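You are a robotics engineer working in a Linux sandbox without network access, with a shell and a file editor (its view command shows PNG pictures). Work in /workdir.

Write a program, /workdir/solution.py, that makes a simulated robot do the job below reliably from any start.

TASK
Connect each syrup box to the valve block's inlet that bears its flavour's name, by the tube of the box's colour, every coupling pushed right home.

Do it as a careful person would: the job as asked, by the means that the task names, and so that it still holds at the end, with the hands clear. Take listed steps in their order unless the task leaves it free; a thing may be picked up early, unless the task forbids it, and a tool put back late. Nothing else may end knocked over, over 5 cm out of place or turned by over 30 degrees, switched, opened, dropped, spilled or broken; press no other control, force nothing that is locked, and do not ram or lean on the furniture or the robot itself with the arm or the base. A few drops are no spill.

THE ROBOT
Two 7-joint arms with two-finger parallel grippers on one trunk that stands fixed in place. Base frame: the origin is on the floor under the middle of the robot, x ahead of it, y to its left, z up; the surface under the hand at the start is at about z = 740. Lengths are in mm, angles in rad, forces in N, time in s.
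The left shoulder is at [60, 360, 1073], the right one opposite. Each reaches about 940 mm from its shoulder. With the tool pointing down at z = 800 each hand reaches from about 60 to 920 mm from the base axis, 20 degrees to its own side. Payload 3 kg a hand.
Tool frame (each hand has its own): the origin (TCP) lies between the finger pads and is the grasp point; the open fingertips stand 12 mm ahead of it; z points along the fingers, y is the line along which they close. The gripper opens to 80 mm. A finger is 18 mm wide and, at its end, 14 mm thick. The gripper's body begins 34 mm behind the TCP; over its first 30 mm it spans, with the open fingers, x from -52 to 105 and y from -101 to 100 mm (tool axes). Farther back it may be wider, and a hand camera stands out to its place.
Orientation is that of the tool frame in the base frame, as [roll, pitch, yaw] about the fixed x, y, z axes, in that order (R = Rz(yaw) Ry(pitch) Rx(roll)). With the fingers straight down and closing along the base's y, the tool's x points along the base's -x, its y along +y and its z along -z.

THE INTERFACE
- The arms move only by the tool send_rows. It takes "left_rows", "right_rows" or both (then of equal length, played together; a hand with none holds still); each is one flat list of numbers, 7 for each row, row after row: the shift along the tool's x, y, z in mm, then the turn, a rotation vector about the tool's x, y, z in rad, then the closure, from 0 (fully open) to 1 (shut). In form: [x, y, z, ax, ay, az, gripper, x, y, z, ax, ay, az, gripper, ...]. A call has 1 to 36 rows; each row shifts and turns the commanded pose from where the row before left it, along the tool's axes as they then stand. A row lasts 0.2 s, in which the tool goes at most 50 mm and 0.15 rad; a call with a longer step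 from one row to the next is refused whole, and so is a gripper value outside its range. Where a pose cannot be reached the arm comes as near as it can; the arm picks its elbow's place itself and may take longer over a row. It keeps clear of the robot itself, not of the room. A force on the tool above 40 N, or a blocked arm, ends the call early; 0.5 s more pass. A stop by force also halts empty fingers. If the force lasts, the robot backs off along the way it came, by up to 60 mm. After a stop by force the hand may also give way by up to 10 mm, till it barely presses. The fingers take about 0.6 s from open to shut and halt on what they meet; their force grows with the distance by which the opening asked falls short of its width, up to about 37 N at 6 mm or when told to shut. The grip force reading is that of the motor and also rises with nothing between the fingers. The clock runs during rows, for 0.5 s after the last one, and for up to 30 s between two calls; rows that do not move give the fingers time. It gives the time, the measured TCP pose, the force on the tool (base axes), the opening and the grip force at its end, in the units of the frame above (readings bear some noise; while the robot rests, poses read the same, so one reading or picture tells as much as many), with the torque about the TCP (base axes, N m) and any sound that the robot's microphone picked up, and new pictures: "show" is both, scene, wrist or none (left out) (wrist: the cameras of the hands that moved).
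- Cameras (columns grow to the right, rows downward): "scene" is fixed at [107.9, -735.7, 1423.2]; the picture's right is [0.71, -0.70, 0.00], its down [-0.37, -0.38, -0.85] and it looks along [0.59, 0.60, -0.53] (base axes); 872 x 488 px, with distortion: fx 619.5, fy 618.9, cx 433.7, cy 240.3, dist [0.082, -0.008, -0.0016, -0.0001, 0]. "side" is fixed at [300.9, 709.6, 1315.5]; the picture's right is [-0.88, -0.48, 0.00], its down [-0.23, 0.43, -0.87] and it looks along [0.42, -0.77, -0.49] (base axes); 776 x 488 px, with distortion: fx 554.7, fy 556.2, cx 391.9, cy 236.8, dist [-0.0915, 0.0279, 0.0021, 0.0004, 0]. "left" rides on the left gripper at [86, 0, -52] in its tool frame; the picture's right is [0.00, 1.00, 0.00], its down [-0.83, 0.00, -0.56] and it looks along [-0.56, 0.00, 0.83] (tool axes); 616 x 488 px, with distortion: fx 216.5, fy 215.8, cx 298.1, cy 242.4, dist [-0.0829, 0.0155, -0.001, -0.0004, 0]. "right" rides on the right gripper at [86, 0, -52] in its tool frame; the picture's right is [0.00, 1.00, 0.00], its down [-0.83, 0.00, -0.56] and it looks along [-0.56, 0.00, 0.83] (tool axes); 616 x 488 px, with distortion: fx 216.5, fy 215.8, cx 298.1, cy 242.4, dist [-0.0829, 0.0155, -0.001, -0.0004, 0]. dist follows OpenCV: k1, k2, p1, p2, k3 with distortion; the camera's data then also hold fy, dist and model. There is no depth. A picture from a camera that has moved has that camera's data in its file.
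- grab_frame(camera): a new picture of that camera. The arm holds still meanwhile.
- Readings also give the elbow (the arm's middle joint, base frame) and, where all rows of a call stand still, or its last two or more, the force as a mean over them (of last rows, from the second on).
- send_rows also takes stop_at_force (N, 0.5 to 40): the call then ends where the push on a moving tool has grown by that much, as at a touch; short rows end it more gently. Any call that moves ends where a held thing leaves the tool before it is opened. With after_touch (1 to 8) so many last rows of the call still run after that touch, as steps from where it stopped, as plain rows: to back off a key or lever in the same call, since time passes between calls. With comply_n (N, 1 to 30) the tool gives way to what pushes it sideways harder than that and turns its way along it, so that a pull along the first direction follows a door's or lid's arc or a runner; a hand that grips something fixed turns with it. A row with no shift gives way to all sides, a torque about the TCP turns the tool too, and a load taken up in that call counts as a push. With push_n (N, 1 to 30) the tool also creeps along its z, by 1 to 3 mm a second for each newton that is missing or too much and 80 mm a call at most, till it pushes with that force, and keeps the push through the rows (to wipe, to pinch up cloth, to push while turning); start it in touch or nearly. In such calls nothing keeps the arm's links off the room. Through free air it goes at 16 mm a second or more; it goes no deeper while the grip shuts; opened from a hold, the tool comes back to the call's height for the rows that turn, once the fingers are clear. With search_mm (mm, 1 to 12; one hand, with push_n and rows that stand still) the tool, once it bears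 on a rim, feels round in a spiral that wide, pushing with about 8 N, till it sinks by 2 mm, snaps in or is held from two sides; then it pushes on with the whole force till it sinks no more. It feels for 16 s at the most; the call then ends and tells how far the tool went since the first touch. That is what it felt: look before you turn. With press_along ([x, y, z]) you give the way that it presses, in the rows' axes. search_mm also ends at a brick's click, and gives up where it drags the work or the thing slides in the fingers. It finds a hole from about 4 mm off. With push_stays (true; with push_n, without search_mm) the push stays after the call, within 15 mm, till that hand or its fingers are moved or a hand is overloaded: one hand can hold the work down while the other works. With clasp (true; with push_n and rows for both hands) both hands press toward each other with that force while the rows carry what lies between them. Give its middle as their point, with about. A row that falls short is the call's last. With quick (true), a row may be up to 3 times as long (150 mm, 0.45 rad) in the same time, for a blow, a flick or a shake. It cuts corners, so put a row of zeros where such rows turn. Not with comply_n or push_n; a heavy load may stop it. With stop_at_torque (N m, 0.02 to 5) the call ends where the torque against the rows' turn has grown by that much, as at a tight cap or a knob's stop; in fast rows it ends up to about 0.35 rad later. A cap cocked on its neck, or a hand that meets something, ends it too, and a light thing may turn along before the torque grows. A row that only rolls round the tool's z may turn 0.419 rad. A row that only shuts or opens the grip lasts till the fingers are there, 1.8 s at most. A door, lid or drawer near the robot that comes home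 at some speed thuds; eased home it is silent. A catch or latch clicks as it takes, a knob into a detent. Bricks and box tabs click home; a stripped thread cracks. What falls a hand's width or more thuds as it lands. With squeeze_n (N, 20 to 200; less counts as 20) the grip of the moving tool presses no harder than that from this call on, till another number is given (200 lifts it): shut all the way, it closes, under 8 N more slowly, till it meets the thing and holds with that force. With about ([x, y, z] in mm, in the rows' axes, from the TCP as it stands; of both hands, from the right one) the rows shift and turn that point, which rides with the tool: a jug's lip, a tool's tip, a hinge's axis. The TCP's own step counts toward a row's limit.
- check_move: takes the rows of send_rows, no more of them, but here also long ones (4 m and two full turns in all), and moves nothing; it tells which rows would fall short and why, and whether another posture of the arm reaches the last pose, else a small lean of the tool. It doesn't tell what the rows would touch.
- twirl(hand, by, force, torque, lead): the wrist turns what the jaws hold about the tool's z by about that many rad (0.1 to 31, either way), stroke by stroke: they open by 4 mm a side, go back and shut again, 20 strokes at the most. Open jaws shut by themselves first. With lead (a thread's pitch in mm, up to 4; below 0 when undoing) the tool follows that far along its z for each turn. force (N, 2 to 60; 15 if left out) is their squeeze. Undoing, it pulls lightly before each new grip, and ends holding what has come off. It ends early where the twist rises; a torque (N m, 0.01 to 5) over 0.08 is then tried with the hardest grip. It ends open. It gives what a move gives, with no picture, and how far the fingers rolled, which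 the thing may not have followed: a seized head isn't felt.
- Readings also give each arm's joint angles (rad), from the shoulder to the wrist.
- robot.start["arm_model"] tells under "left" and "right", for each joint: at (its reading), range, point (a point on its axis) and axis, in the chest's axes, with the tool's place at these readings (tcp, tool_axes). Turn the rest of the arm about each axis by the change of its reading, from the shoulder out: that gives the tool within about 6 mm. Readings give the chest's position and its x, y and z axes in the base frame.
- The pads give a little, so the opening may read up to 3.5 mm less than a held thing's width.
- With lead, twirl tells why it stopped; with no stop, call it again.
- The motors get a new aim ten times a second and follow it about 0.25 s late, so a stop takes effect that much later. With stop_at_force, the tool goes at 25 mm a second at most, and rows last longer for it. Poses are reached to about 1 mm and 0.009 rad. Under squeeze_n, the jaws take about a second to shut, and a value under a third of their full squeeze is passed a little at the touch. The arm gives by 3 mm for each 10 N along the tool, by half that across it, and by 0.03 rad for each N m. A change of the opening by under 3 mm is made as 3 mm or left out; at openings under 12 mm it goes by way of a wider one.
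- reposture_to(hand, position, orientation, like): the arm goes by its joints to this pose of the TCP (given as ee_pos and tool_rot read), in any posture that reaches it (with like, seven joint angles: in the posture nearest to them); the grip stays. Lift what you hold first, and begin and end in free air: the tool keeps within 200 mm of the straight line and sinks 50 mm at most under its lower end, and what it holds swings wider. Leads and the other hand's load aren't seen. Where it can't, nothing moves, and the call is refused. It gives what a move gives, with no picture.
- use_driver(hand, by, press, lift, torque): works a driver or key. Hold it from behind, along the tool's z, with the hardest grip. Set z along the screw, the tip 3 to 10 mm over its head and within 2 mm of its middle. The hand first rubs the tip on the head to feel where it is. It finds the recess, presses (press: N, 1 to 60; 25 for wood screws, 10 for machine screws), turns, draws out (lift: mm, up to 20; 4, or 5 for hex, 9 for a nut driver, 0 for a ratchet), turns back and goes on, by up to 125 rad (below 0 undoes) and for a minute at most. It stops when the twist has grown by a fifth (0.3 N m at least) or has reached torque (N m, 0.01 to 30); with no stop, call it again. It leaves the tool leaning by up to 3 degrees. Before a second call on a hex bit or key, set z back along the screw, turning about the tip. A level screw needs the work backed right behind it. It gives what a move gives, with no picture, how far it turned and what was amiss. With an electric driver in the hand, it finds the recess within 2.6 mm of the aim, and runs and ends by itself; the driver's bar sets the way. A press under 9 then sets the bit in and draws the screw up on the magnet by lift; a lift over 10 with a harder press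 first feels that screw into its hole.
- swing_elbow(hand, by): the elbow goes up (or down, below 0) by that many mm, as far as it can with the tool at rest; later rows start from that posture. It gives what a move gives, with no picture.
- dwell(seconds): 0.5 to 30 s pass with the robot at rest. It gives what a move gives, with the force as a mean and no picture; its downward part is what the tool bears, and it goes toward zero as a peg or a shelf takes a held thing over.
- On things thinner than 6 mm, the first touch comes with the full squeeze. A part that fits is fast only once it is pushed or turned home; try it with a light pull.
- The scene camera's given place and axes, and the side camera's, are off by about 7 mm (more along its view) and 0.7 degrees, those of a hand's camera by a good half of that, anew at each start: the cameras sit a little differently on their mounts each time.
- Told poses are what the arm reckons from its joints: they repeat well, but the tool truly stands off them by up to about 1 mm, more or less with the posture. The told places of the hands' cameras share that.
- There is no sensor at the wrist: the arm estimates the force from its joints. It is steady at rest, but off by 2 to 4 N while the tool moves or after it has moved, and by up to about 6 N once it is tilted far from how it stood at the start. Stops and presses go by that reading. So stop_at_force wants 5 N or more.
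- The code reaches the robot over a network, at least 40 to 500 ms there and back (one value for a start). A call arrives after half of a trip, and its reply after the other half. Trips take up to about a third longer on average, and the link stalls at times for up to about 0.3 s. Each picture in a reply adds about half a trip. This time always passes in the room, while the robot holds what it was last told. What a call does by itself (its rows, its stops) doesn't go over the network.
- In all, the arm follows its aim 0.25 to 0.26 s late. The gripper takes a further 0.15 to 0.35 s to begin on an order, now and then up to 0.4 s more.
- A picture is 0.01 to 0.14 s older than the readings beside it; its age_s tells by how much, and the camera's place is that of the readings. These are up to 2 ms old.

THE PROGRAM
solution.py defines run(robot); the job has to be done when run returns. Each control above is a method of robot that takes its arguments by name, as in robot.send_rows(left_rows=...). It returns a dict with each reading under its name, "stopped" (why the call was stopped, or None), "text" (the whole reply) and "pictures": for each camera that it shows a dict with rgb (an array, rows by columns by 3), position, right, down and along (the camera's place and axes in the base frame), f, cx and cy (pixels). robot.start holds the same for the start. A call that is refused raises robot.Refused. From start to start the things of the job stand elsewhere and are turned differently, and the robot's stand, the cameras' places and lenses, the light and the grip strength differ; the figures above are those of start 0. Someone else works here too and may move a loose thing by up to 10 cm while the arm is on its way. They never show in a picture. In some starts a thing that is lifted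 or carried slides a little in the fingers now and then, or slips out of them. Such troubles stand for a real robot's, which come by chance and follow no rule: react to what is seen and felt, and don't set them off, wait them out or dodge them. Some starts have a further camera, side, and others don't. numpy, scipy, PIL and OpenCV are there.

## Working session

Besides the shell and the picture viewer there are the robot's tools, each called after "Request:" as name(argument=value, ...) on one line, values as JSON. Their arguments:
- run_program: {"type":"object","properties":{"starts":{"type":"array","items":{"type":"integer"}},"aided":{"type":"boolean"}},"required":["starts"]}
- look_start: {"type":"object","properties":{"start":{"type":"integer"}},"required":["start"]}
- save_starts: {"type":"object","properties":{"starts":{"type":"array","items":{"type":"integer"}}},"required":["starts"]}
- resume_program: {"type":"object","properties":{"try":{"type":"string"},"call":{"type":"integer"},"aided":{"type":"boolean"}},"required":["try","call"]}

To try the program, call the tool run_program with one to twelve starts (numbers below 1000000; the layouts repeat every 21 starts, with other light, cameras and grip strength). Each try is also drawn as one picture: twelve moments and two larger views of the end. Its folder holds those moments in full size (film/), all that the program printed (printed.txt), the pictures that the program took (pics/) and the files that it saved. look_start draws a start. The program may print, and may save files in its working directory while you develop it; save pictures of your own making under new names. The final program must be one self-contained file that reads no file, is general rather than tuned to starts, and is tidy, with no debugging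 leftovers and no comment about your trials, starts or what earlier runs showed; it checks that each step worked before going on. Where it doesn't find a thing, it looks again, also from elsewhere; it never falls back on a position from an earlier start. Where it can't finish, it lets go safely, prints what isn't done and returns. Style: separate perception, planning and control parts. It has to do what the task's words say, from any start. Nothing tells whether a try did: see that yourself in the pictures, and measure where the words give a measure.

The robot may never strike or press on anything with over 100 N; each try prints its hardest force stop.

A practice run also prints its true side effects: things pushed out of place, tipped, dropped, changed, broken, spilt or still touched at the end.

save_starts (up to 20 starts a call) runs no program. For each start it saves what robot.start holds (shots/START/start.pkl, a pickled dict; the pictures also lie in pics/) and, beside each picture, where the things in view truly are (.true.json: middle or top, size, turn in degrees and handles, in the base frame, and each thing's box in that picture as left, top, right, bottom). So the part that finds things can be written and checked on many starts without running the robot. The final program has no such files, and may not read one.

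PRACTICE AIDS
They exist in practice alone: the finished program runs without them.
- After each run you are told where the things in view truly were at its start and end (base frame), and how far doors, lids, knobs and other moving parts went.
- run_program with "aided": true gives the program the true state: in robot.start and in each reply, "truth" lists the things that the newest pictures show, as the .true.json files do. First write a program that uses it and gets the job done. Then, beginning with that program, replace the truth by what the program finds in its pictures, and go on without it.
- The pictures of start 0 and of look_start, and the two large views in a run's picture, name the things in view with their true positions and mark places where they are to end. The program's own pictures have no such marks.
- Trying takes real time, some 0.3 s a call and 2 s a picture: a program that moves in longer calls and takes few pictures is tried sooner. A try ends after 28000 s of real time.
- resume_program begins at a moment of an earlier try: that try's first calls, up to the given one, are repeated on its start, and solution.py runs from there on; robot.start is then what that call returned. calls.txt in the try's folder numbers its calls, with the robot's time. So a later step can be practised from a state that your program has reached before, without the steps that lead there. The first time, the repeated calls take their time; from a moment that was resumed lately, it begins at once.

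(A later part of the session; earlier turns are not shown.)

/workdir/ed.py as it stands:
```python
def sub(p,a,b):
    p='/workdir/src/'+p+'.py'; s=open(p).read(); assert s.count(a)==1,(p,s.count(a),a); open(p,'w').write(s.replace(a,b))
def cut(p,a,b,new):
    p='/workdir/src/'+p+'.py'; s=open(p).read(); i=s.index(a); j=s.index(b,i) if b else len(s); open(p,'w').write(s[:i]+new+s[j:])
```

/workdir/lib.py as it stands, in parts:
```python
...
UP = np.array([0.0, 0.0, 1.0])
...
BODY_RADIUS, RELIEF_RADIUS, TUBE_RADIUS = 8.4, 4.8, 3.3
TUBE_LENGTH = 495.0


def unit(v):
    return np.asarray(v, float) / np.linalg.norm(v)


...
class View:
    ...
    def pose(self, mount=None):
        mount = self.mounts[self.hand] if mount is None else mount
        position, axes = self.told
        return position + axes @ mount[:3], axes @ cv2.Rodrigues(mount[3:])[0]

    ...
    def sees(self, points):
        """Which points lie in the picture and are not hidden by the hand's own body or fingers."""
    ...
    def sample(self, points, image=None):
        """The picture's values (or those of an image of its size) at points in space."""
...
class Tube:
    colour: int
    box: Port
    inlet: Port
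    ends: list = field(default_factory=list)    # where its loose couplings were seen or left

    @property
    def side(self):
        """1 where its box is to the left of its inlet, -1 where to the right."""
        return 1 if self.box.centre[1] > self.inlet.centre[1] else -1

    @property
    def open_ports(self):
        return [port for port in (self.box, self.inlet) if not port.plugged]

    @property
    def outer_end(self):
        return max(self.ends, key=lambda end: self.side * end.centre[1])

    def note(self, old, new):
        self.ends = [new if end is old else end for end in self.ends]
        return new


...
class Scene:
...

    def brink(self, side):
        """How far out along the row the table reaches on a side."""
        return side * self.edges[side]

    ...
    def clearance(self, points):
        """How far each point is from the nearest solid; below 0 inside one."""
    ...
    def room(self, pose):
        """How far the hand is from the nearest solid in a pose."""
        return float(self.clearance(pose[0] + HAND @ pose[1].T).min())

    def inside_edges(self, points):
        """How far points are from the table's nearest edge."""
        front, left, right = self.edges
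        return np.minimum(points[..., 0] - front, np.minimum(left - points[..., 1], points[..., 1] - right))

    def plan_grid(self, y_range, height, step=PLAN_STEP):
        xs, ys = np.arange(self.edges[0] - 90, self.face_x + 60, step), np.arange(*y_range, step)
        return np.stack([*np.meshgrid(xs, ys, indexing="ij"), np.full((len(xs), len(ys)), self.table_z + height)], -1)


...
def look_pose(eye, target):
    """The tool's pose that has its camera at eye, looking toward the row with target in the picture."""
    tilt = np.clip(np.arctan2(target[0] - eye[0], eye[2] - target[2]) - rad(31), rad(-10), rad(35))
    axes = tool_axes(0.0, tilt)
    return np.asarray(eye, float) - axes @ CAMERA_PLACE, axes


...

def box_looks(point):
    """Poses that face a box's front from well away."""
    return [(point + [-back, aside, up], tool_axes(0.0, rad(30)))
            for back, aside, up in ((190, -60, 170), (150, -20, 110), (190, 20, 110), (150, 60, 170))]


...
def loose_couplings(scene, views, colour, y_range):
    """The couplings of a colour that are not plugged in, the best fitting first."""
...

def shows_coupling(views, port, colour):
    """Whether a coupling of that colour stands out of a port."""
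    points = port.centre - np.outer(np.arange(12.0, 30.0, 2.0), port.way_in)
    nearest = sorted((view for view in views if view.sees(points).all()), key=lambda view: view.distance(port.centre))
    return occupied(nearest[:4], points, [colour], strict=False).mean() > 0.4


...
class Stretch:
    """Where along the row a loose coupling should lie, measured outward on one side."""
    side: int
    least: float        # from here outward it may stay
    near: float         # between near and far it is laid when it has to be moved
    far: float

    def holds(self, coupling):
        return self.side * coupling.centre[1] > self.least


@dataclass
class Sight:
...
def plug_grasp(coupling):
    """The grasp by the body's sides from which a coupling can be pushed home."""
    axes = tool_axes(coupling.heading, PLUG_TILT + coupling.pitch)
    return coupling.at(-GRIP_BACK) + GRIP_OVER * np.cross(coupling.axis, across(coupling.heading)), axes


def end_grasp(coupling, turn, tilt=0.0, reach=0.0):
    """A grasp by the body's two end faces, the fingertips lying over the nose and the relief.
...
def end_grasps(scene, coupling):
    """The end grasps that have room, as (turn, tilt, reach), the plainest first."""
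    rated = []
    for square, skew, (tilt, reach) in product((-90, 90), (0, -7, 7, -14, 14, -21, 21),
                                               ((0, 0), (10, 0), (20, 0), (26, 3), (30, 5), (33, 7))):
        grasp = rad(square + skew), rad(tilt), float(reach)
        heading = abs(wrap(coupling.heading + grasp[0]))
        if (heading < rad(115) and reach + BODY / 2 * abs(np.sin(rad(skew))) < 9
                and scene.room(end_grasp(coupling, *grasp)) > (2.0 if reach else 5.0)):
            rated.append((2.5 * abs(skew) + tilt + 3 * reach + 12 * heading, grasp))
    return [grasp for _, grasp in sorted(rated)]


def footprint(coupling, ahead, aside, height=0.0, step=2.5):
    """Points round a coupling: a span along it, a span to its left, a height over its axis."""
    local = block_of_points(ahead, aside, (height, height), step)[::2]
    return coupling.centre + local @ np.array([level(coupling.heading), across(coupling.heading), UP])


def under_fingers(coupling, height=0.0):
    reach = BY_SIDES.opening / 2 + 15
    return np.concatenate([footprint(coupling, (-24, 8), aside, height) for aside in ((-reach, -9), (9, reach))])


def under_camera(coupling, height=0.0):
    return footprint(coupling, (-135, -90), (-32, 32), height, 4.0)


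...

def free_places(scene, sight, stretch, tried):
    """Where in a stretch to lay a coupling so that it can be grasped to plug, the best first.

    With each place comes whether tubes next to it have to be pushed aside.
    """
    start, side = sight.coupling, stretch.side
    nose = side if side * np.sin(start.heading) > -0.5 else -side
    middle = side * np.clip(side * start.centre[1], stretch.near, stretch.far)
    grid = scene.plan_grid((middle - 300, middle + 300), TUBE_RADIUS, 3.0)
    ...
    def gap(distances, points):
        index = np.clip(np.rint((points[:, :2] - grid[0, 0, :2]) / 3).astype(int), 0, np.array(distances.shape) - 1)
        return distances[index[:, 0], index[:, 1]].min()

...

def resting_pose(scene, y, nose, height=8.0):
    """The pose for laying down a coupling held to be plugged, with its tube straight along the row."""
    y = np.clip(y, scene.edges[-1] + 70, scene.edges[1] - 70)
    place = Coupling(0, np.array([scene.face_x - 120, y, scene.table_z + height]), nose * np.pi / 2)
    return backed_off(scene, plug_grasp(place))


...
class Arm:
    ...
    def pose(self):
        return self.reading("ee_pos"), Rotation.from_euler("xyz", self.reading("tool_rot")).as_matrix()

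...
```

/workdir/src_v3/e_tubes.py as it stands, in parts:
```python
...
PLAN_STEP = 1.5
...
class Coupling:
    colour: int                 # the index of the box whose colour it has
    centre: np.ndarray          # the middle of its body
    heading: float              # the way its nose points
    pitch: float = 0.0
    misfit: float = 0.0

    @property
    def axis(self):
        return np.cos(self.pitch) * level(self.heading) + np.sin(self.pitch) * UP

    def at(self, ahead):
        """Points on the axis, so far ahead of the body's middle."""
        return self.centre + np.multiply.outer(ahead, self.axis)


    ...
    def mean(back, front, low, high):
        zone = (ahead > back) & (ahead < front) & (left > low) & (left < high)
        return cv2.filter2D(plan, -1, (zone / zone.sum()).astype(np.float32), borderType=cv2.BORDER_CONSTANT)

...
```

```bash
cd /workdir; cat >> src/e_tubes.py <<'E'


def plan_views(views, grid):
    """For each colour, how fully the points of a level grid have it, mostly by near views from steeply above."""
    rays = np.array([view.pose()[0] for view in views])[:, None, None] - grid
    weights = (200 * np.maximum(rays[..., 2], 0) / (rays ** 2).sum(-1)) ** 6 * [view.sees(grid) for view in views]
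    return sum(weight * [view.sample(grid, channel) for channel in view.tints]
               for view, weight in zip(views, weights)) / (weights.sum(0) + 1e-9)


def best_run(gain):
    """The unbroken run of cells, one in each column, that gathers the most, as rows and columns."""
    total, came, steps = np.zeros(gain.shape), np.zeros(gain.shape, int), np.arange(-2, 3)
    rows = np.clip(np.arange(len(gain))[:, None] + steps, 0, len(gain) - 1)
    for j in range(1, gain.shape[1]):
        options = total[rows, j - 1] - 0.03 * steps ** 2
        came[:, j] = rows[np.arange(len(gain)), options.argmax(1)]
        total[:, j] = np.maximum(options.max(1) + gain[:, j], 0)
    (i, j), cells = np.unravel_index(total.argmax(), total.shape), []
    while total[i, j] > 0:
        cells.append((i, j))
        i, j = came[i, j], j - 1
    return tuple(np.array(cells[::-1], int).reshape(-1, 2).T)


def trace_tube(plans, colour):
    """The cells of the plan views through which a tube runs along the row, also where others hide it."""
    own, others = cv2.GaussianBlur(plans[colour], (1, 7), 0), np.delete(plans, colour, 0).max(0)
    return best_run(np.maximum(own, 0.22 * others) - 0.3)


def lies_on(plans, runs, top, low):
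    """Whether one tube hides another behind its couplings, or crosses it without being hidden itself."""
    columns, at_top, at_low = np.intersect1d(runs[top][1][12:-12], runs[low][1], return_indices=True)
    rows = {top: runs[top][0][12:-12][at_top], low: runs[low][0][at_low]}
    apart = PLAN_STEP * (rows[top] - rows[low])

    def hides(one, other):
        shown = plans[:, rows[other], columns]
        return bool(((shown[other] < 0.45) & (shown[one] > 0.6) & (np.abs(apart) < 5)).any())

    return hides(top, low) or (bool((apart > 5).any() and (apart < -5).any()) and not hides(low, top))
E
python3 - <<'E'
from ed import *
sub('f_scene','''    ends: list = field(default_factory=list)    # where its loose couplings were seen or left
''','''    ends: list = field(default_factory=list)    # where its loose couplings were seen or left
    course: np.ndarray = None                   # points along it from right to left, while it lies loose
    covers: list = field(default_factory=list)  # the loose tubes that lie on it
    shifts: int = 0                             # how often it was moved to make order
    tries: int = 0                              # how often it was set about
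''')
sub('f_scene','''    @property
    def outer_end(self):
        return max(self.ends, key=lambda end: self.side * end.centre[1])
''','''    def end_toward(self, side):
        return max(self.ends, key=lambda end: side * end.centre[1])
''')
sub('f_scene','''    def brink(self, side):''','''    @property
    def loose(self):
        """The tubes that were last seen lying on the table from end to end."""
        return [tube for tube in self.tubes if tube.course is not None]

    def brink(self, side):''')
sub('f_scene','''def box_looks(point):''','''def table_looks(scene, side):
    """Poses for one hand that see its half of the table, from the edge inward."""
    x, z = scene.face_x, scene.table_z
    return [look_pose([x - 170 - 100 * (i % 2), y, z + 210], [x - 150, y, z])
            for i, y in enumerate(side * np.linspace(scene.brink(side) - 70, -10, 5))]


def box_looks(point):''')
sub('f_scene','''def shows_coupling(views, port, colour):''','''def note_courses(scene, views):
    """Notes how the tubes run that are not plugged in, and which of them lies on which."""
    grid = scene.plan_grid(np.array(scene.edges[:0:-1]) + [-60, 60], 6.0)[:, ::2]
    plans = plan_views(views, grid) * (scene.clearance(grid) > 0)
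    runs = [trace_tube(plans, tube.colour) for tube in scene.tubes]
    for tube, run in zip(scene.tubes, runs):
        points = grid[run]
        whole = len(points) > 0 and abs(np.linalg.norm(points[0] - points[-1]) - END_TO_END) < 90
        tube.course = points if whole and len(tube.open_ports) == 2 else None
    for tube in scene.tubes:
        tube.covers = [other for other in scene.loose
                       if other is not tube and tube in scene.loose and lies_on(plans, runs, other.colour, tube.colour)]


def note_ends(scene, views):
    """Notes the loose couplings. One too many means that a port has lost its own."""
    for tube in scene.tubes:
        if tube.course is not None:
            ends = [Coupling(tube.colour, tube.course[5 * side], -side * np.pi / 2) for side in (1, -1)]
        else:
            ends = loose_couplings(scene, views, tube.colour, scene.edges[:0:-1])
        for port in (tube.box, tube.inlet):
            if port.plugged and len(ends) > len(tube.open_ports):
                port.plugged = shows_coupling(views, port, tube.colour)
        tube.ends = ends[:len(tube.open_ports)]


def shows_coupling(views, port, colour):''')
sub('a_head','TUBE_LENGTH = 495.0\n','END_TO_END = 550.0                      # from the middle of a tube\'s one coupling to that of its other\n')
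sub('g_grasps','''    far: float

    def holds(self, coupling):
        return self.side * coupling.centre[1] > self.least
''','''    far: float
    back: float = None  # if given, it is only to lie out of the way, no nearer to the robot than this

    def holds(self, coupling):
        return self.side * coupling.centre[1] > self.least and coupling.centre[0] > (self.back or 0) - 15
''')
sub('g_grasps','''def free_places(scene, sight, stretch, tried):''','''def entanglement(scene, tube, centre):
    """How much a tube would lie on or against other loose ones, with one end carried to a place."""
    if tube.course is None:
        return 0.0
    tail = tube.course[np.abs(np.linalg.norm(tube.course - centre, axis=1) - END_TO_END).argmin()]
    lie, cost = np.linspace(centre, tail, 55), 0.0
    for other in scene.loose:
        apart = lie[:, 0] - np.interp(lie[:, 1], other.course[:, 1], other.course[:, 0], np.nan, np.nan)
        if other is not tube:
            cost += np.nansum(np.maximum(20 - np.abs(apart), 0)) / 4 + 40 * ((apart > 0).any() and (apart < 0).any())
    return cost


def free_places(scene, sight, stretch, tried):''')
cut('g_grasps','''    rated = []
    for centre in grid[::2, ::5]''','''

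def resting_pose''','''    rated = []
    for centre in grid[::2, ::5].reshape(-1, 3) + (8.0 - TUBE_RADIUS) * UP:
        shift, inside = centre - start.centre, scene.inside_edges(centre)
        if (inside < 50 or not (stretch.back or 0) < centre[0] < scene.face_x - 60
                or not stretch.near < side * centre[1] < stretch.far):
            continue
        slant = np.clip(shift[0] / 700, -0.15, 0.15)
        place = Coupling(start.colour, centre, nose * (np.pi / 2 - slant))
        body, fingers = footprint(place, (-22, 28), (-8, 8), step=4), footprint(place, (-26, 14), (-28, 28), step=4)
        camera, spare = under_camera(place), np.inf if stretch.back else gap(to_tubes, fingers)
        trail = centre - np.outer(np.arange(0.0, max(np.linalg.norm(shift) - 40, 1), 3.0), unit(shift + 1e-6))
        cost = (0.5 * abs(shift[0]) + max(0.6 * nose * shift[1], -1.2 * nose * shift[1]) + 1.5 * max(85 - inside, 0)
                + 2 * max(12 - spare, 0) + (spare < 6) * (15 + 6 * max(80 - inside, 0))
                + 25 * max(7 - gap(to_tubes, body), 0) + 60 * (gap(to_tubes, trail) < 2)
                + entanglement(scene, scene.tubes[start.colour], centre)
                + 80 * sum(np.linalg.norm(centre - earlier) < 35 for earlier in tried))
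        if not stretch.back:
            cost += (1.5 * max(6 - gap(to_couplings, fingers), 0) + 15 * (gap(to_couplings, camera) < 0)
                     + 100 * (gap(to_loops, fingers) < 6) + 100 * (gap(to_loops, camera) < 6))
        rated.append((cost, len(rated), place, spare < 6))
    return ((place, tight) for _, _, place, tight in sorted(rated)
            if (stretch.back or scene.room(plug_grasp(place)) > 9) and scene.room(end_grasp(place, -nose * np.pi / 2)) > 9)
''')
E
cat ed.py; grep -n TUBE_LENGTH src/*.py
cat > src/g_order.py <<'E'

# ---------------------------------------------------------------------------------------------
# Planning: what to do next
#
# The loops of connected tubes fill the middle of the table. So the tubes that wait are first
# drawn apart, each with one end far out on its box's side, from where it can be pulled from
# under the loops. The tube whose inlet is farthest from its box's side goes first, as it lies.
# ---------------------------------------------------------------------------------------------

MOST_SHIFTS, MOST_TRIES = 5, 6


def first_tube(scene):
    return min(scene.tubes, key=lambda tube: tube.side * (tube.inlet.centre - scene.middle)[1])


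def next_tube(scene):
    """The tube to connect now: one that is half done, else one that is on top and toward the front."""
    waiting = [tube for tube in scene.tubes if tube.open_ports and tube.tries < MOST_TRIES]

    def rank(tube):
        in_the_way = any(other.side == tube.side and tube.side * (tube.box.centre - other.inlet.centre)[1] > 365
                         for other in waiting)
        lane = tube.course[:, 0].mean() if tube.course is not None else np.inf
        return len(tube.open_ports), not tube.ends, tube is not first_tube(scene), in_the_way, bool(tube.covers), lane

    return min(waiting, key=rank, default=None)


def far_stretch(scene, side):
    return Stretch(side, *(scene.brink(side) - np.array([170, 95, 60])))


def stretch_beyond(scene, side, tubes, least, near, far=np.inf):
    """The stretch that begins so far out from where the loops of some tubes hang."""
    loops = max((side * port.centre[1] for tube in tubes for port in (tube.box, tube.inlet)), default=-np.inf)
    far = min(far, scene.brink(side) - 50)
    return Stretch(side, min(loops + least, far - 70), min(loops + near, far - 40), far)


def burdens(tube):
    """The tubes that lie on a tube, but for those that only overlap its end."""
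    return [other for other in tube.covers
            if min(tube.course[-1, 1], other.course[-1, 1]) - max(tube.course[0, 1], other.course[0, 1]) > 160]


def wanted_stretch(scene, tube):
    """Where one end of a loose tube should lie. Two tubes that cross are parted to opposite sides first."""
    if tube is first_tube(scene):
        for other in burdens(tube):
            if far_stretch(scene, other.side).holds(other.end_toward(other.side)):
                return far_stretch(scene, -other.side)
        tail = min(END_TO_END - tube.side * tube.box.centre[1], scene.brink(-tube.side) - 100)
        return Stretch(-tube.side, tail - 130, tail, tail + 40)
    for other in scene.loose if not scene.looped else []:
        if other.side == tube.side and other is not first_tube(scene) and tube in burdens(other):
            if other not in tube.covers or tube.side * (tube.course.mean(0) - other.course.mean(0))[1] < 0:
                return far_stretch(scene, -tube.side)
    return far_stretch(scene, tube.side)


def next_shift(scene):
    """The next move that makes order, as a tube and the stretch for its end; None if none is needed.

    Tubes on top go first. Last, inner ends are moved back from the front edge, where a loop could push them over.
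    """
    tubes = [tube for tube in scene.loose if tube.shifts < MOST_SHIFTS and tube.tries < MOST_TRIES]
    for tube in sorted(tubes, key=lambda tube: (len(burdens(tube)), tube.shifts,
                                                min(scene.inside_edges(end.centre) for end in tube.ends))):
        stretch = wanted_stretch(scene, tube)
        if not stretch.holds(tube.end_toward(stretch.side)):
            return tube, stretch
    for tube in tubes if not scene.looped else []:
        end = tube.end_toward(-tube.side)
        out = -tube.side * end.centre[1]
        stretch = Stretch(-tube.side, -np.inf, out - 12, out + 18, back=scene.edges[0] + 115)
        if tube is not first_tube(scene) and not stretch.holds(end):
            return tube, stretch
    return None
E
```

```text
def sub(p,a,b):
    p='/workdir/src/'+p+'.py'; s=open(p).read(); assert s.count(a)==1,(p,s.count(a),a); open(p,'w').write(s.replace(a,b))
def cut(p,a,b,new):
    p='/workdir/src/'+p+'.py'; s=open(p).read(); i=s.index(a); j=s.index(b,i) if b else len(s); open(p,'w').write(s[:i]+new+s[j:])
```

```bash
cd /workdir; ls; wc -l src/*; cat build.sh; cat src/a_head.py
```

```text
__pycache__
base.py
build.sh
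camu.py
dbg.py
dev.py
devsol.py
devtail.py
ed.py
exp_plug.py
exp_tail.py
final.py
kin.py
last.py
lay.py
lay2.py
lg.sh
lib.py
mock.py
mosaic.py
offl.py
pic.py
pics
runs
sheet.py
shots
solution.py
solution_027.py
src
src_v1
src_v2
src_v3
start0
t_col.py
t_course.py
t_edge.py
t_hand.py
t_plan.py
t_ports.py
t_spot.py
t_surv.py
t_tubes.py
t_turn.py
t_turn2.py
t_turn3.py
t_v.py
tops.py
view
   62 src/a_head.py
   69 src/b_view.py
  198 src/c_ports.py
   75 src/d_labels.py
  206 src/e_tubes.py
  294 src/f_scene.py
  237 src/g_grasps.py
   79 src/g_order.py
  131 src/h_arm.py
   94 src/i_eyes.py
  251 src/j_hands.py
  136 src/k_job.py
 1832 total
#!/bin/bash
# lib.py: with debug lines; final.py: without; devsol.py: self-contained with logging
cd /workdir; cat src/[a-y]_*.py > lib.py
grep -v '#D$' lib.py > final.py
(cat lib.py; cat devtail.py) > devsol.py
python3 -m pyflakes final.py 2>/dev/null; python3 -c "import ast;ast.parse(open('final.py').read())"
"""Connects each syrup box to the valve inlet of its flavour by the tube of its colour.

Parts: geometry and the model of the things, perception, planning, control, and the job itself.
Lengths are in mm, angles in rad, forces in N, all in the base frame unless said otherwise.
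"""
from dataclasses import dataclass, field
from itertools import product

import cv2
import numpy as np
from scipy import ndimage
from scipy.optimize import least_squares, linear_sum_assignment
from scipy.spatial.transform import Rotation

# ---------------------------------------------------------------------------------------------
# Geometry, and the model of the things
# ---------------------------------------------------------------------------------------------

rad = np.radians
UP = np.array([0.0, 0.0, 1.0])
SIDE = {"left": 1, "right": -1}
CAMERA_PLACE = np.array([86.0, 0.0, -52.0])   # in the tool frame

ROUGH_TABLE_Z = 740.0
PORT_HEIGHT = 52.0                      # a port's axis over the table
RING_RADIUS, INLET_RADIUS = 18.0, 14.5  # a box port's coloured ring, an inlet's dark disc
INLET_PITCH = 42.0
BOX_WIDTH, BOX_DEPTH, BOX_HEIGHT = 105.0, 170.0, 200.0
BLOCK_MARGIN, BLOCK_DEPTH, BLOCK_HEIGHT = 28.0, 130.0, 156.0
NOSE, BODY, RELIEF = 16.0, 30.0, 8.0    # a coupling's parts, from its tip back
BODY_RADIUS, RELIEF_RADIUS, TUBE_RADIUS = 8.4, 4.8, 3.3
END_TO_END = 550.0                      # from the middle of a tube's one coupling to that of its other


def unit(v):
    return np.asarray(v, float) / np.linalg.norm(v)


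def level(heading):
    """The level unit vector of a heading."""
    return np.array([np.cos(heading), np.sin(heading), 0.0])


def across(heading):
    """The level unit vector to the left of a heading."""
    return np.array([-np.sin(heading), np.cos(heading), 0.0])


def heading_of(v):
    return float(np.arctan2(v[1], v[0]))


def wrap(angle):
    return (angle + np.pi) % (2 * np.pi) - np.pi


def tool_axes(heading, tilt):
    """Fingers down, leaning by tilt toward heading, closing across it, the camera behind."""
    z = np.sin(tilt) * level(heading) - np.cos(tilt) * UP
    y = across(heading)
    return np.column_stack([np.cross(y, z), y, z])
```

```bash
cd /workdir; cat src/f_scene.py src/g_order.py
```

```text
# ---------------------------------------------------------------------------------------------
# Planning: what is known of the work place, and the room that the hand needs in it
# ---------------------------------------------------------------------------------------------

def block_of_points(xs, ys, zs, step=14.0):
    axes = [np.linspace(*span, int(np.ptp(span) / step) + 2) for span in (xs, ys, zs)]
    return np.stack(np.meshgrid(*axes), -1).reshape(-1, 3)


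HAND = np.concatenate([block_of_points((-9, 9), (-28, 28), (-34, 12)),          # fingers
                       block_of_points((-20, 20), (-101, 101), (-60, -35)),     # body, front
                       block_of_points((-32, 32), (-101, 101), (-150, -62)),    # body, back
                       block_of_points((-53, -32), (-18, 18), (-80, -45)),      # block on its far side
                       block_of_points((32, 100), (-18, 18), (-90, -49)),       # camera
                       block_of_points((-52, 52), (-52, 52), (-290, -110), 30)])


@dataclass(eq=False)
class Tube:
    colour: int
    box: Port
    inlet: Port
    ends: list = field(default_factory=list)    # where its loose couplings were seen or left
    course: np.ndarray = None                   # points along it from right to left, while it lies loose
    covers: list = field(default_factory=list)  # the loose tubes that lie on it
    shifts: int = 0                             # how often it was moved to make order
    tries: int = 0                              # how often it was set about

    @property
    def side(self):
        """1 where its box is to the left of its inlet, -1 where to the right."""
        return 1 if self.box.centre[1] > self.inlet.centre[1] else -1

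    @property
    def open_ports(self):
        return [port for port in (self.box, self.inlet) if not port.plugged]

    def end_toward(self, side):
        return max(self.ends, key=lambda end: side * end.centre[1])

    def note(self, old, new):
        self.ends = [new if end is old else end for end in self.ends]
        return new


@dataclass
class Scene:
    boxes: list
    inlets: list
    table_z: float
    edges: tuple = None         # the table's front x, left y and right y
    palette: np.ndarray = None
    tubes: list = None

    @property
    def middle(self):
        return np.mean([inlet.centre for inlet in self.inlets], axis=0)

    @property
    def face_x(self):
        return min(port.centre[0] for port in self.boxes + self.inlets)

    @property
    def looped(self):
        """The tubes that are plugged in at one end or both."""
        return [tube for tube in self.tubes if len(tube.open_ports) < 2]

    @property
    def loose(self):
        """The tubes that were last seen lying on the table from end to end."""
        return [tube for tube in self.tubes if tube.course is not None]

    def brink(self, side):
        """How far out along the row the table reaches on a side."""
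        return side * self.edges[side]

    def solids(self):
        """Boxes, block and plugged couplings as (front middle, heading, depth, width, bottom, top)."""
        span = np.linalg.norm(self.inlets[0].centre - self.inlets[-1].centre)
        solids = [(box.centre, box.heading, BOX_DEPTH, BOX_WIDTH, -PORT_HEIGHT, BOX_HEIGHT - PORT_HEIGHT)
                  for box in self.boxes]
        solids.append((self.middle, self.inlets[0].heading, BLOCK_DEPTH, span + 2 * BLOCK_MARGIN,
                       -PORT_HEIGHT, BLOCK_HEIGHT - PORT_HEIGHT))
        return solids + [(port.centre - 44 * port.way_in, port.heading, 44.0, 26.0, -PORT_HEIGHT, 12.0)
                         for port in self.boxes + self.inlets if port.plugged]

    def clearance(self, points):
        """How far each point is from the nearest solid; below 0 inside one."""
        nearest = np.inf
        for front, heading, depth, width, bottom, top in self.solids():
            local = (points - front) @ np.column_stack([level(heading), across(heading), UP])
            outside = np.abs(local - [depth / 2, 0, (bottom + top) / 2]) - [depth / 2, width / 2, (top - bottom) / 2]
            nearest = np.minimum(nearest, np.linalg.norm(np.maximum(outside, 0), axis=-1)
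                                 + np.minimum(outside.max(-1), 0))
        return nearest

    def room(self, pose):
        """How far the hand is from the nearest solid in a pose."""
        return float(self.clearance(pose[0] + HAND @ pose[1].T).min())

    def inside_edges(self, points):
        """How far points are from the table's nearest edge."""
        front, left, right = self.edges
        return np.minimum(points[..., 0] - front, np.minimum(left - points[..., 1], points[..., 1] - right))

    def plan_grid(self, y_range, height, step=PLAN_STEP):
        xs, ys = np.arange(self.edges[0] - 90, self.face_x + 60, step), np.arange(*y_range, step)
        return np.stack([*np.meshgrid(xs, ys, indexing="ij"), np.full((len(xs), len(ys)), self.table_z + height)], -1)


def between(start, goal, step=40.0, turn=0.12):
    """Poses on the straight way from one pose to another, without the first."""
    spin = Rotation.from_matrix(start[1].T @ goal[1]).as_rotvec()
    count = int(max(1, np.ceil(np.linalg.norm(goal[0] - start[0]) / step), np.ceil(np.linalg.norm(spin) / turn)))
    return [(start[0] + share * (goal[0] - start[0]), start[1] @ Rotation.from_rotvec(share * spin).as_matrix())
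            for share in np.arange(1, count + 1) / count]


def raised(pose, height):
    """The pose, straight above itself at no less than a height."""
    return np.array([*pose[0][:2], max(pose[0][2], height)]), pose[1]


def shifted(pose, shift):
    return pose[0] + shift, pose[1]


def route(scene, start, goal, height=95.0):
    """Way points from one pose to another: over the tubes, clear of the solids, turning by way of heading 0."""
    first, last = (raised(pose, scene.table_z + height) for pose in (start, goal))
    headings = wrap(np.array([heading_of(pose[1][:, 1]) - np.pi / 2 for pose in (start, goal)]))
    for back in (np.inf, -70.0, -120.0, -170.0, -220.0):
        near, far = ((np.array([min(pose[0][0], scene.face_x + back), *pose[0][1:]]), pose[1]) for pose in (first, last))
        halfway = [((near[0] + far[0]) / 2, tool_axes(headings.mean(), rad(15)))]
        crossing = [near] + halfway * bool(np.ptp(headings) > 2.6) + [far]
        if all(scene.room(pose) > 8 for a, b in zip(crossing, crossing[1:]) for pose in [a] + between(a, b, 25.0)):
            break
    return [first, *crossing, last, goal]


def backed_off(scene, pose):
    """The pose, drawn back from the row as far as the hand needs room."""
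    while scene.room(pose) < 15:
        pose = shifted(pose, -10 * level(0.0))
    return pose


def look_pose(eye, target):
    """The tool's pose that has its camera at eye, looking toward the row with target in the picture."""
    tilt = np.clip(np.arctan2(target[0] - eye[0], eye[2] - target[2]) - rad(31), rad(-10), rad(35))
    axes = tool_axes(0.0, tilt)
    return np.asarray(eye, float) - axes @ CAMERA_PLACE, axes


def first_looks(side):
    """Poses over the height of the boxes from which to find the row."""
    return [(np.array([670.0, side * y, ROUGH_TABLE_Z + 235]), tool_axes(0.0, rad(28))) for y in (340, 100)]


def survey_looks(ports, side):
    """Poses for one hand that face its half of the row, varied enough to calibrate its camera."""
    middle = np.median([port.centre for port in ports if not port.on_box] or [ports[0].centre], axis=0)
    outer = max(side * (port.centre[1] - middle[1]) for port in ports)
    x, z = min(port.centre[0] for port in ports), middle[2]
    looks = ((35, 0, 95, 20, 80), (15, 40, 125, 100, 100), (-10, 0, 95, 60, 180), (30, 0, 105, outer / 2, 130),
             (0, 75, 165, outer - 130, 70), (-10, 0, 95, outer - 60, 180), (30, -30, 110, outer - 40, 100),
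             (30, 0, 100, outer + 15, 140))
    return [(np.array([x - back, side * max(side * middle[1] + out, -20), z + up]), tool_axes(side * rad(turn), rad(tilt)))
            for tilt, turn, back, out, up in looks]


def close_looks(scene, point):
    """Three poses that see a point on the table from places in a triangle."""
    x = min(point[0] - 20, scene.face_x - 150)
    eyes = ((x, point[1] + 65, 195), (x - 95, point[1], 165), (x, point[1] - 65, 195))
    return [look_pose(np.array(eye) + scene.table_z * UP, point) for eye in eyes]


def table_looks(scene, side):
    """Poses for one hand that see its half of the table, from the edge inward."""
    x, z = scene.face_x, scene.table_z
    return [look_pose([x - 170 - 100 * (i % 2), y, z + 210], [x - 150, y, z])
            for i, y in enumerate(side * np.linspace(scene.brink(side) - 70, -10, 5))]


def box_looks(point):
    """Poses that face a box's front from well away."""
    return [(point + [-back, aside, up], tool_axes(0.0, rad(30)))
            for back, aside, up in ((190, -60, 170), (150, -20, 110), (190, 20, 110), (150, 60, 170))]


def read_scene(views, port_z, mounts):
    """The scene that the views show; None unless every box has its inlet beyond doubt."""
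    ports = find_ports(views, port_z)
    for _ in range(2):
        if len(ports) < 4:
            return None
        calibrate(views, ports, mounts)
        ports = settle_ports(views, ports)
        boxes, inlets = ([port for port in ports if port.on_box == kind] for kind in (True, False))
        if len(boxes) != len(inlets) or len(inlets) < 2:
            return None
        line_up(inlets)
        for box in boxes:
            box.heading = face_heading(views, box)
    error = calibrate(views, ports, mounts)
    scene = Scene(boxes, inlets, np.mean([port.centre[2] for port in ports]) - PORT_HEIGHT)
    partners, margin = match_names(views, boxes, inlets)
    foot = scene.middle - PORT_HEIGHT * UP
    reaches = [find_edge(views, foot, -level(0.0), (120, 450), (-300, 300)),
               find_edge(views, foot, across(0.0), (boxes[0].centre[1] - foot[1] + 60, 900), (30, 200)),
               find_edge(views, foot, -across(0.0), (foot[1] - boxes[-1].centre[1] + 60, 900), (-200, -30))]
    if error > 0.2 or margin < 0.15 or None in reaches:
        return None
    scene.edges = foot[0] - reaches[0], foot[1] + reaches[1], foot[1] - reaches[2]
    scene.palette = np.array([box_colour(views, box) for box in boxes])
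    scene.tubes = [Tube(colour, box, inlet) for colour, (box, inlet) in enumerate(zip(boxes, partners))]
    return scene


def has_moved(views, port):
    return not any(np.linalg.norm(at_height(*pair, port.centre) - port.centre) < 3 for pair in sightings(views, port))


def place_box(scene, views, tube):
    """Finds a tube's box again by the colour of its port. Tells whether the views show it."""
    for port in settle_ports(views, find_ports(views, tube.box.centre[2])):
        if port.on_box and np.abs(np.angle(box_colour(views, port) / scene.palette)).argmin() == tube.colour:
            for _ in range(2):
                port.centre = triangulate(sightings(views, port), port.centre)[0]
                port.heading = face_heading(views, port)
            tube.box.centre, tube.box.heading = port.centre, port.heading
            return True
    return False


def loose_couplings(scene, views, colour, y_range):
    """The couplings of a colour that are not plugged in, the best fitting first."""
    found = []
    for height in (8.0, 30.0, -20.0, -55.0):
        grid = scene.plan_grid(y_range, height)
        shaped = [view for view in views if view.pose()[0][2] > scene.table_z + 110]
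        for guess in spot_couplings(shaped, colour, grid, scene.clearance(grid + (8.0 - height) * UP) > 0):
            nearest = sorted((view for view in shaped if view.sees(guess.centre)), key=lambda view: view.distance(guess.centre))
            coupling = fit_coupling(nearest[:4], guess)
            if (coupling and coupling.misfit < 0.21
                    and all(np.linalg.norm(coupling.centre - port.centre) > 30 for port in scene.boxes + scene.inlets)
                    and all(np.linalg.norm(coupling.centre - other.centre) > 14 for other in found)):
                found.append(rested(scene, coupling))
        if found:
            break
    return sorted(found, key=lambda coupling: coupling.misfit)


def note_courses(scene, views):
    """Notes how the tubes run that are not plugged in, and which of them lies on which."""
    grid = scene.plan_grid(np.array(scene.edges[:0:-1]) + [-60, 60], 6.0)[:, ::2]
    plans = plan_views(views, grid) * (scene.clearance(grid) > 0)
    runs = [trace_tube(plans, tube.colour) for tube in scene.tubes]
    for tube, run in zip(scene.tubes, runs):
        points = grid[run]
        whole = len(points) > 0 and abs(np.linalg.norm(points[0] - points[-1]) - END_TO_END) < 90
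        tube.course = points if whole and len(tube.open_ports) == 2 else None
    for tube in scene.tubes:
        tube.covers = [other for other in scene.loose
                       if other is not tube and tube in scene.loose and lies_on(plans, runs, other.colour, tube.colour)]


def note_ends(scene, views):
    """Notes the loose couplings. One too many means that a port has lost its own."""
    for tube in scene.tubes:
        if tube.course is not None:
            ends = [Coupling(tube.colour, tube.course[5 * side], -side * np.pi / 2) for side in (1, -1)]
        else:
            ends = loose_couplings(scene, views, tube.colour, scene.edges[:0:-1])
        for port in (tube.box, tube.inlet):
            if port.plugged and len(ends) > len(tube.open_ports):
                port.plugged = shows_coupling(views, port, tube.colour)
        tube.ends = ends[:len(tube.open_ports)]


def shows_coupling(views, port, colour):
    """Whether a coupling of that colour stands out of a port."""
    points = port.centre - np.outer(np.arange(12.0, 30.0, 2.0), port.way_in)
    nearest = sorted((view for view in views if view.sees(points).all()), key=lambda view: view.distance(port.centre))
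    return occupied(nearest[:4], points, [colour], strict=False).mean() > 0.4


def rested(scene, coupling):
    """A coupling found about at the table's height lies flat on it."""
    if coupling.centre[2] < scene.table_z + 10.0 and scene.inside_edges(coupling.centre) > 0:
        coupling.centre[2], coupling.pitch = scene.table_z + 8.0, 0.0
    return coupling

# ---------------------------------------------------------------------------------------------
# Planning: what to do next
#
# The loops of connected tubes fill the middle of the table. So the tubes that wait are first
# drawn apart, each with one end far out on its box's side, from where it can be pulled from
# under the loops. The tube whose inlet is farthest from its box's side goes first, as it lies.
# ---------------------------------------------------------------------------------------------

MOST_SHIFTS, MOST_TRIES = 5, 6


def first_tube(scene):
    return min(scene.tubes, key=lambda tube: tube.side * (tube.inlet.centre - scene.middle)[1])


def next_tube(scene):
    """The tube to connect now: one that is half done, else one that is on top and toward the front."""
    waiting = [tube for tube in scene.tubes if tube.open_ports and tube.tries < MOST_TRIES]

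    def rank(tube):
        in_the_way = any(other.side == tube.side and tube.side * (tube.box.centre - other.inlet.centre)[1] > 365
                         for other in waiting)
        lane = tube.course[:, 0].mean() if tube.course is not None else np.inf
        return len(tube.open_ports), not tube.ends, tube is not first_tube(scene), in_the_way, bool(tube.covers), lane

    return min(waiting, key=rank, default=None)


def far_stretch(scene, side):
    return Stretch(side, *(scene.brink(side) - np.array([170, 95, 60])))


def stretch_beyond(scene, side, tubes, least, near, far=np.inf):
    """The stretch that begins so far out from where the loops of some tubes hang."""
    loops = max((side * port.centre[1] for tube in tubes for port in (tube.box, tube.inlet)), default=-np.inf)
    far = min(far, scene.brink(side) - 50)
    return Stretch(side, min(loops + least, far - 70), min(loops + near, far - 40), far)


def burdens(tube):
    """The tubes that lie on a tube, but for those that only overlap its end."""
    return [other for other in tube.covers
            if min(tube.course[-1, 1], other.course[-1, 1]) - max(tube.course[0, 1], other.course[0, 1]) > 160]


def wanted_stretch(scene, tube):
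    """Where one end of a loose tube should lie. Two tubes that cross are parted to opposite sides first."""
    if tube is first_tube(scene):
        for other in burdens(tube):
            if far_stretch(scene, other.side).holds(other.end_toward(other.side)):
                return far_stretch(scene, -other.side)
        tail = min(END_TO_END - tube.side * tube.box.centre[1], scene.brink(-tube.side) - 100)
        return Stretch(-tube.side, tail - 130, tail, tail + 40)
    for other in scene.loose if not scene.looped else []:
        if other.side == tube.side and other is not first_tube(scene) and tube in burdens(other):
            if other not in tube.covers or tube.side * (tube.course.mean(0) - other.course.mean(0))[1] < 0:
                return far_stretch(scene, -tube.side)
    return far_stretch(scene, tube.side)


def next_shift(scene):
    """The next move that makes order, as a tube and the stretch for its end; None if none is needed.

    Tubes on top go first. Last, inner ends are moved back from the front edge, where a loop could push them over.
    """
    tubes = [tube for tube in scene.loose if tube.shifts < MOST_SHIFTS and tube.tries < MOST_TRIES]
    for tube in sorted(tubes, key=lambda tube: (len(burdens(tube)), tube.shifts,
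                                                min(scene.inside_edges(end.centre) for end in tube.ends))):
        stretch = wanted_stretch(scene, tube)
        if not stretch.holds(tube.end_toward(stretch.side)):
            return tube, stretch
    for tube in tubes if not scene.looped else []:
        end = tube.end_toward(-tube.side)
        out = -tube.side * end.centre[1]
        stretch = Stretch(-tube.side, -np.inf, out - 12, out + 18, back=scene.edges[0] + 115)
        if tube is not first_tube(scene) and not stretch.holds(end):
            return tube, stretch
    return None
```

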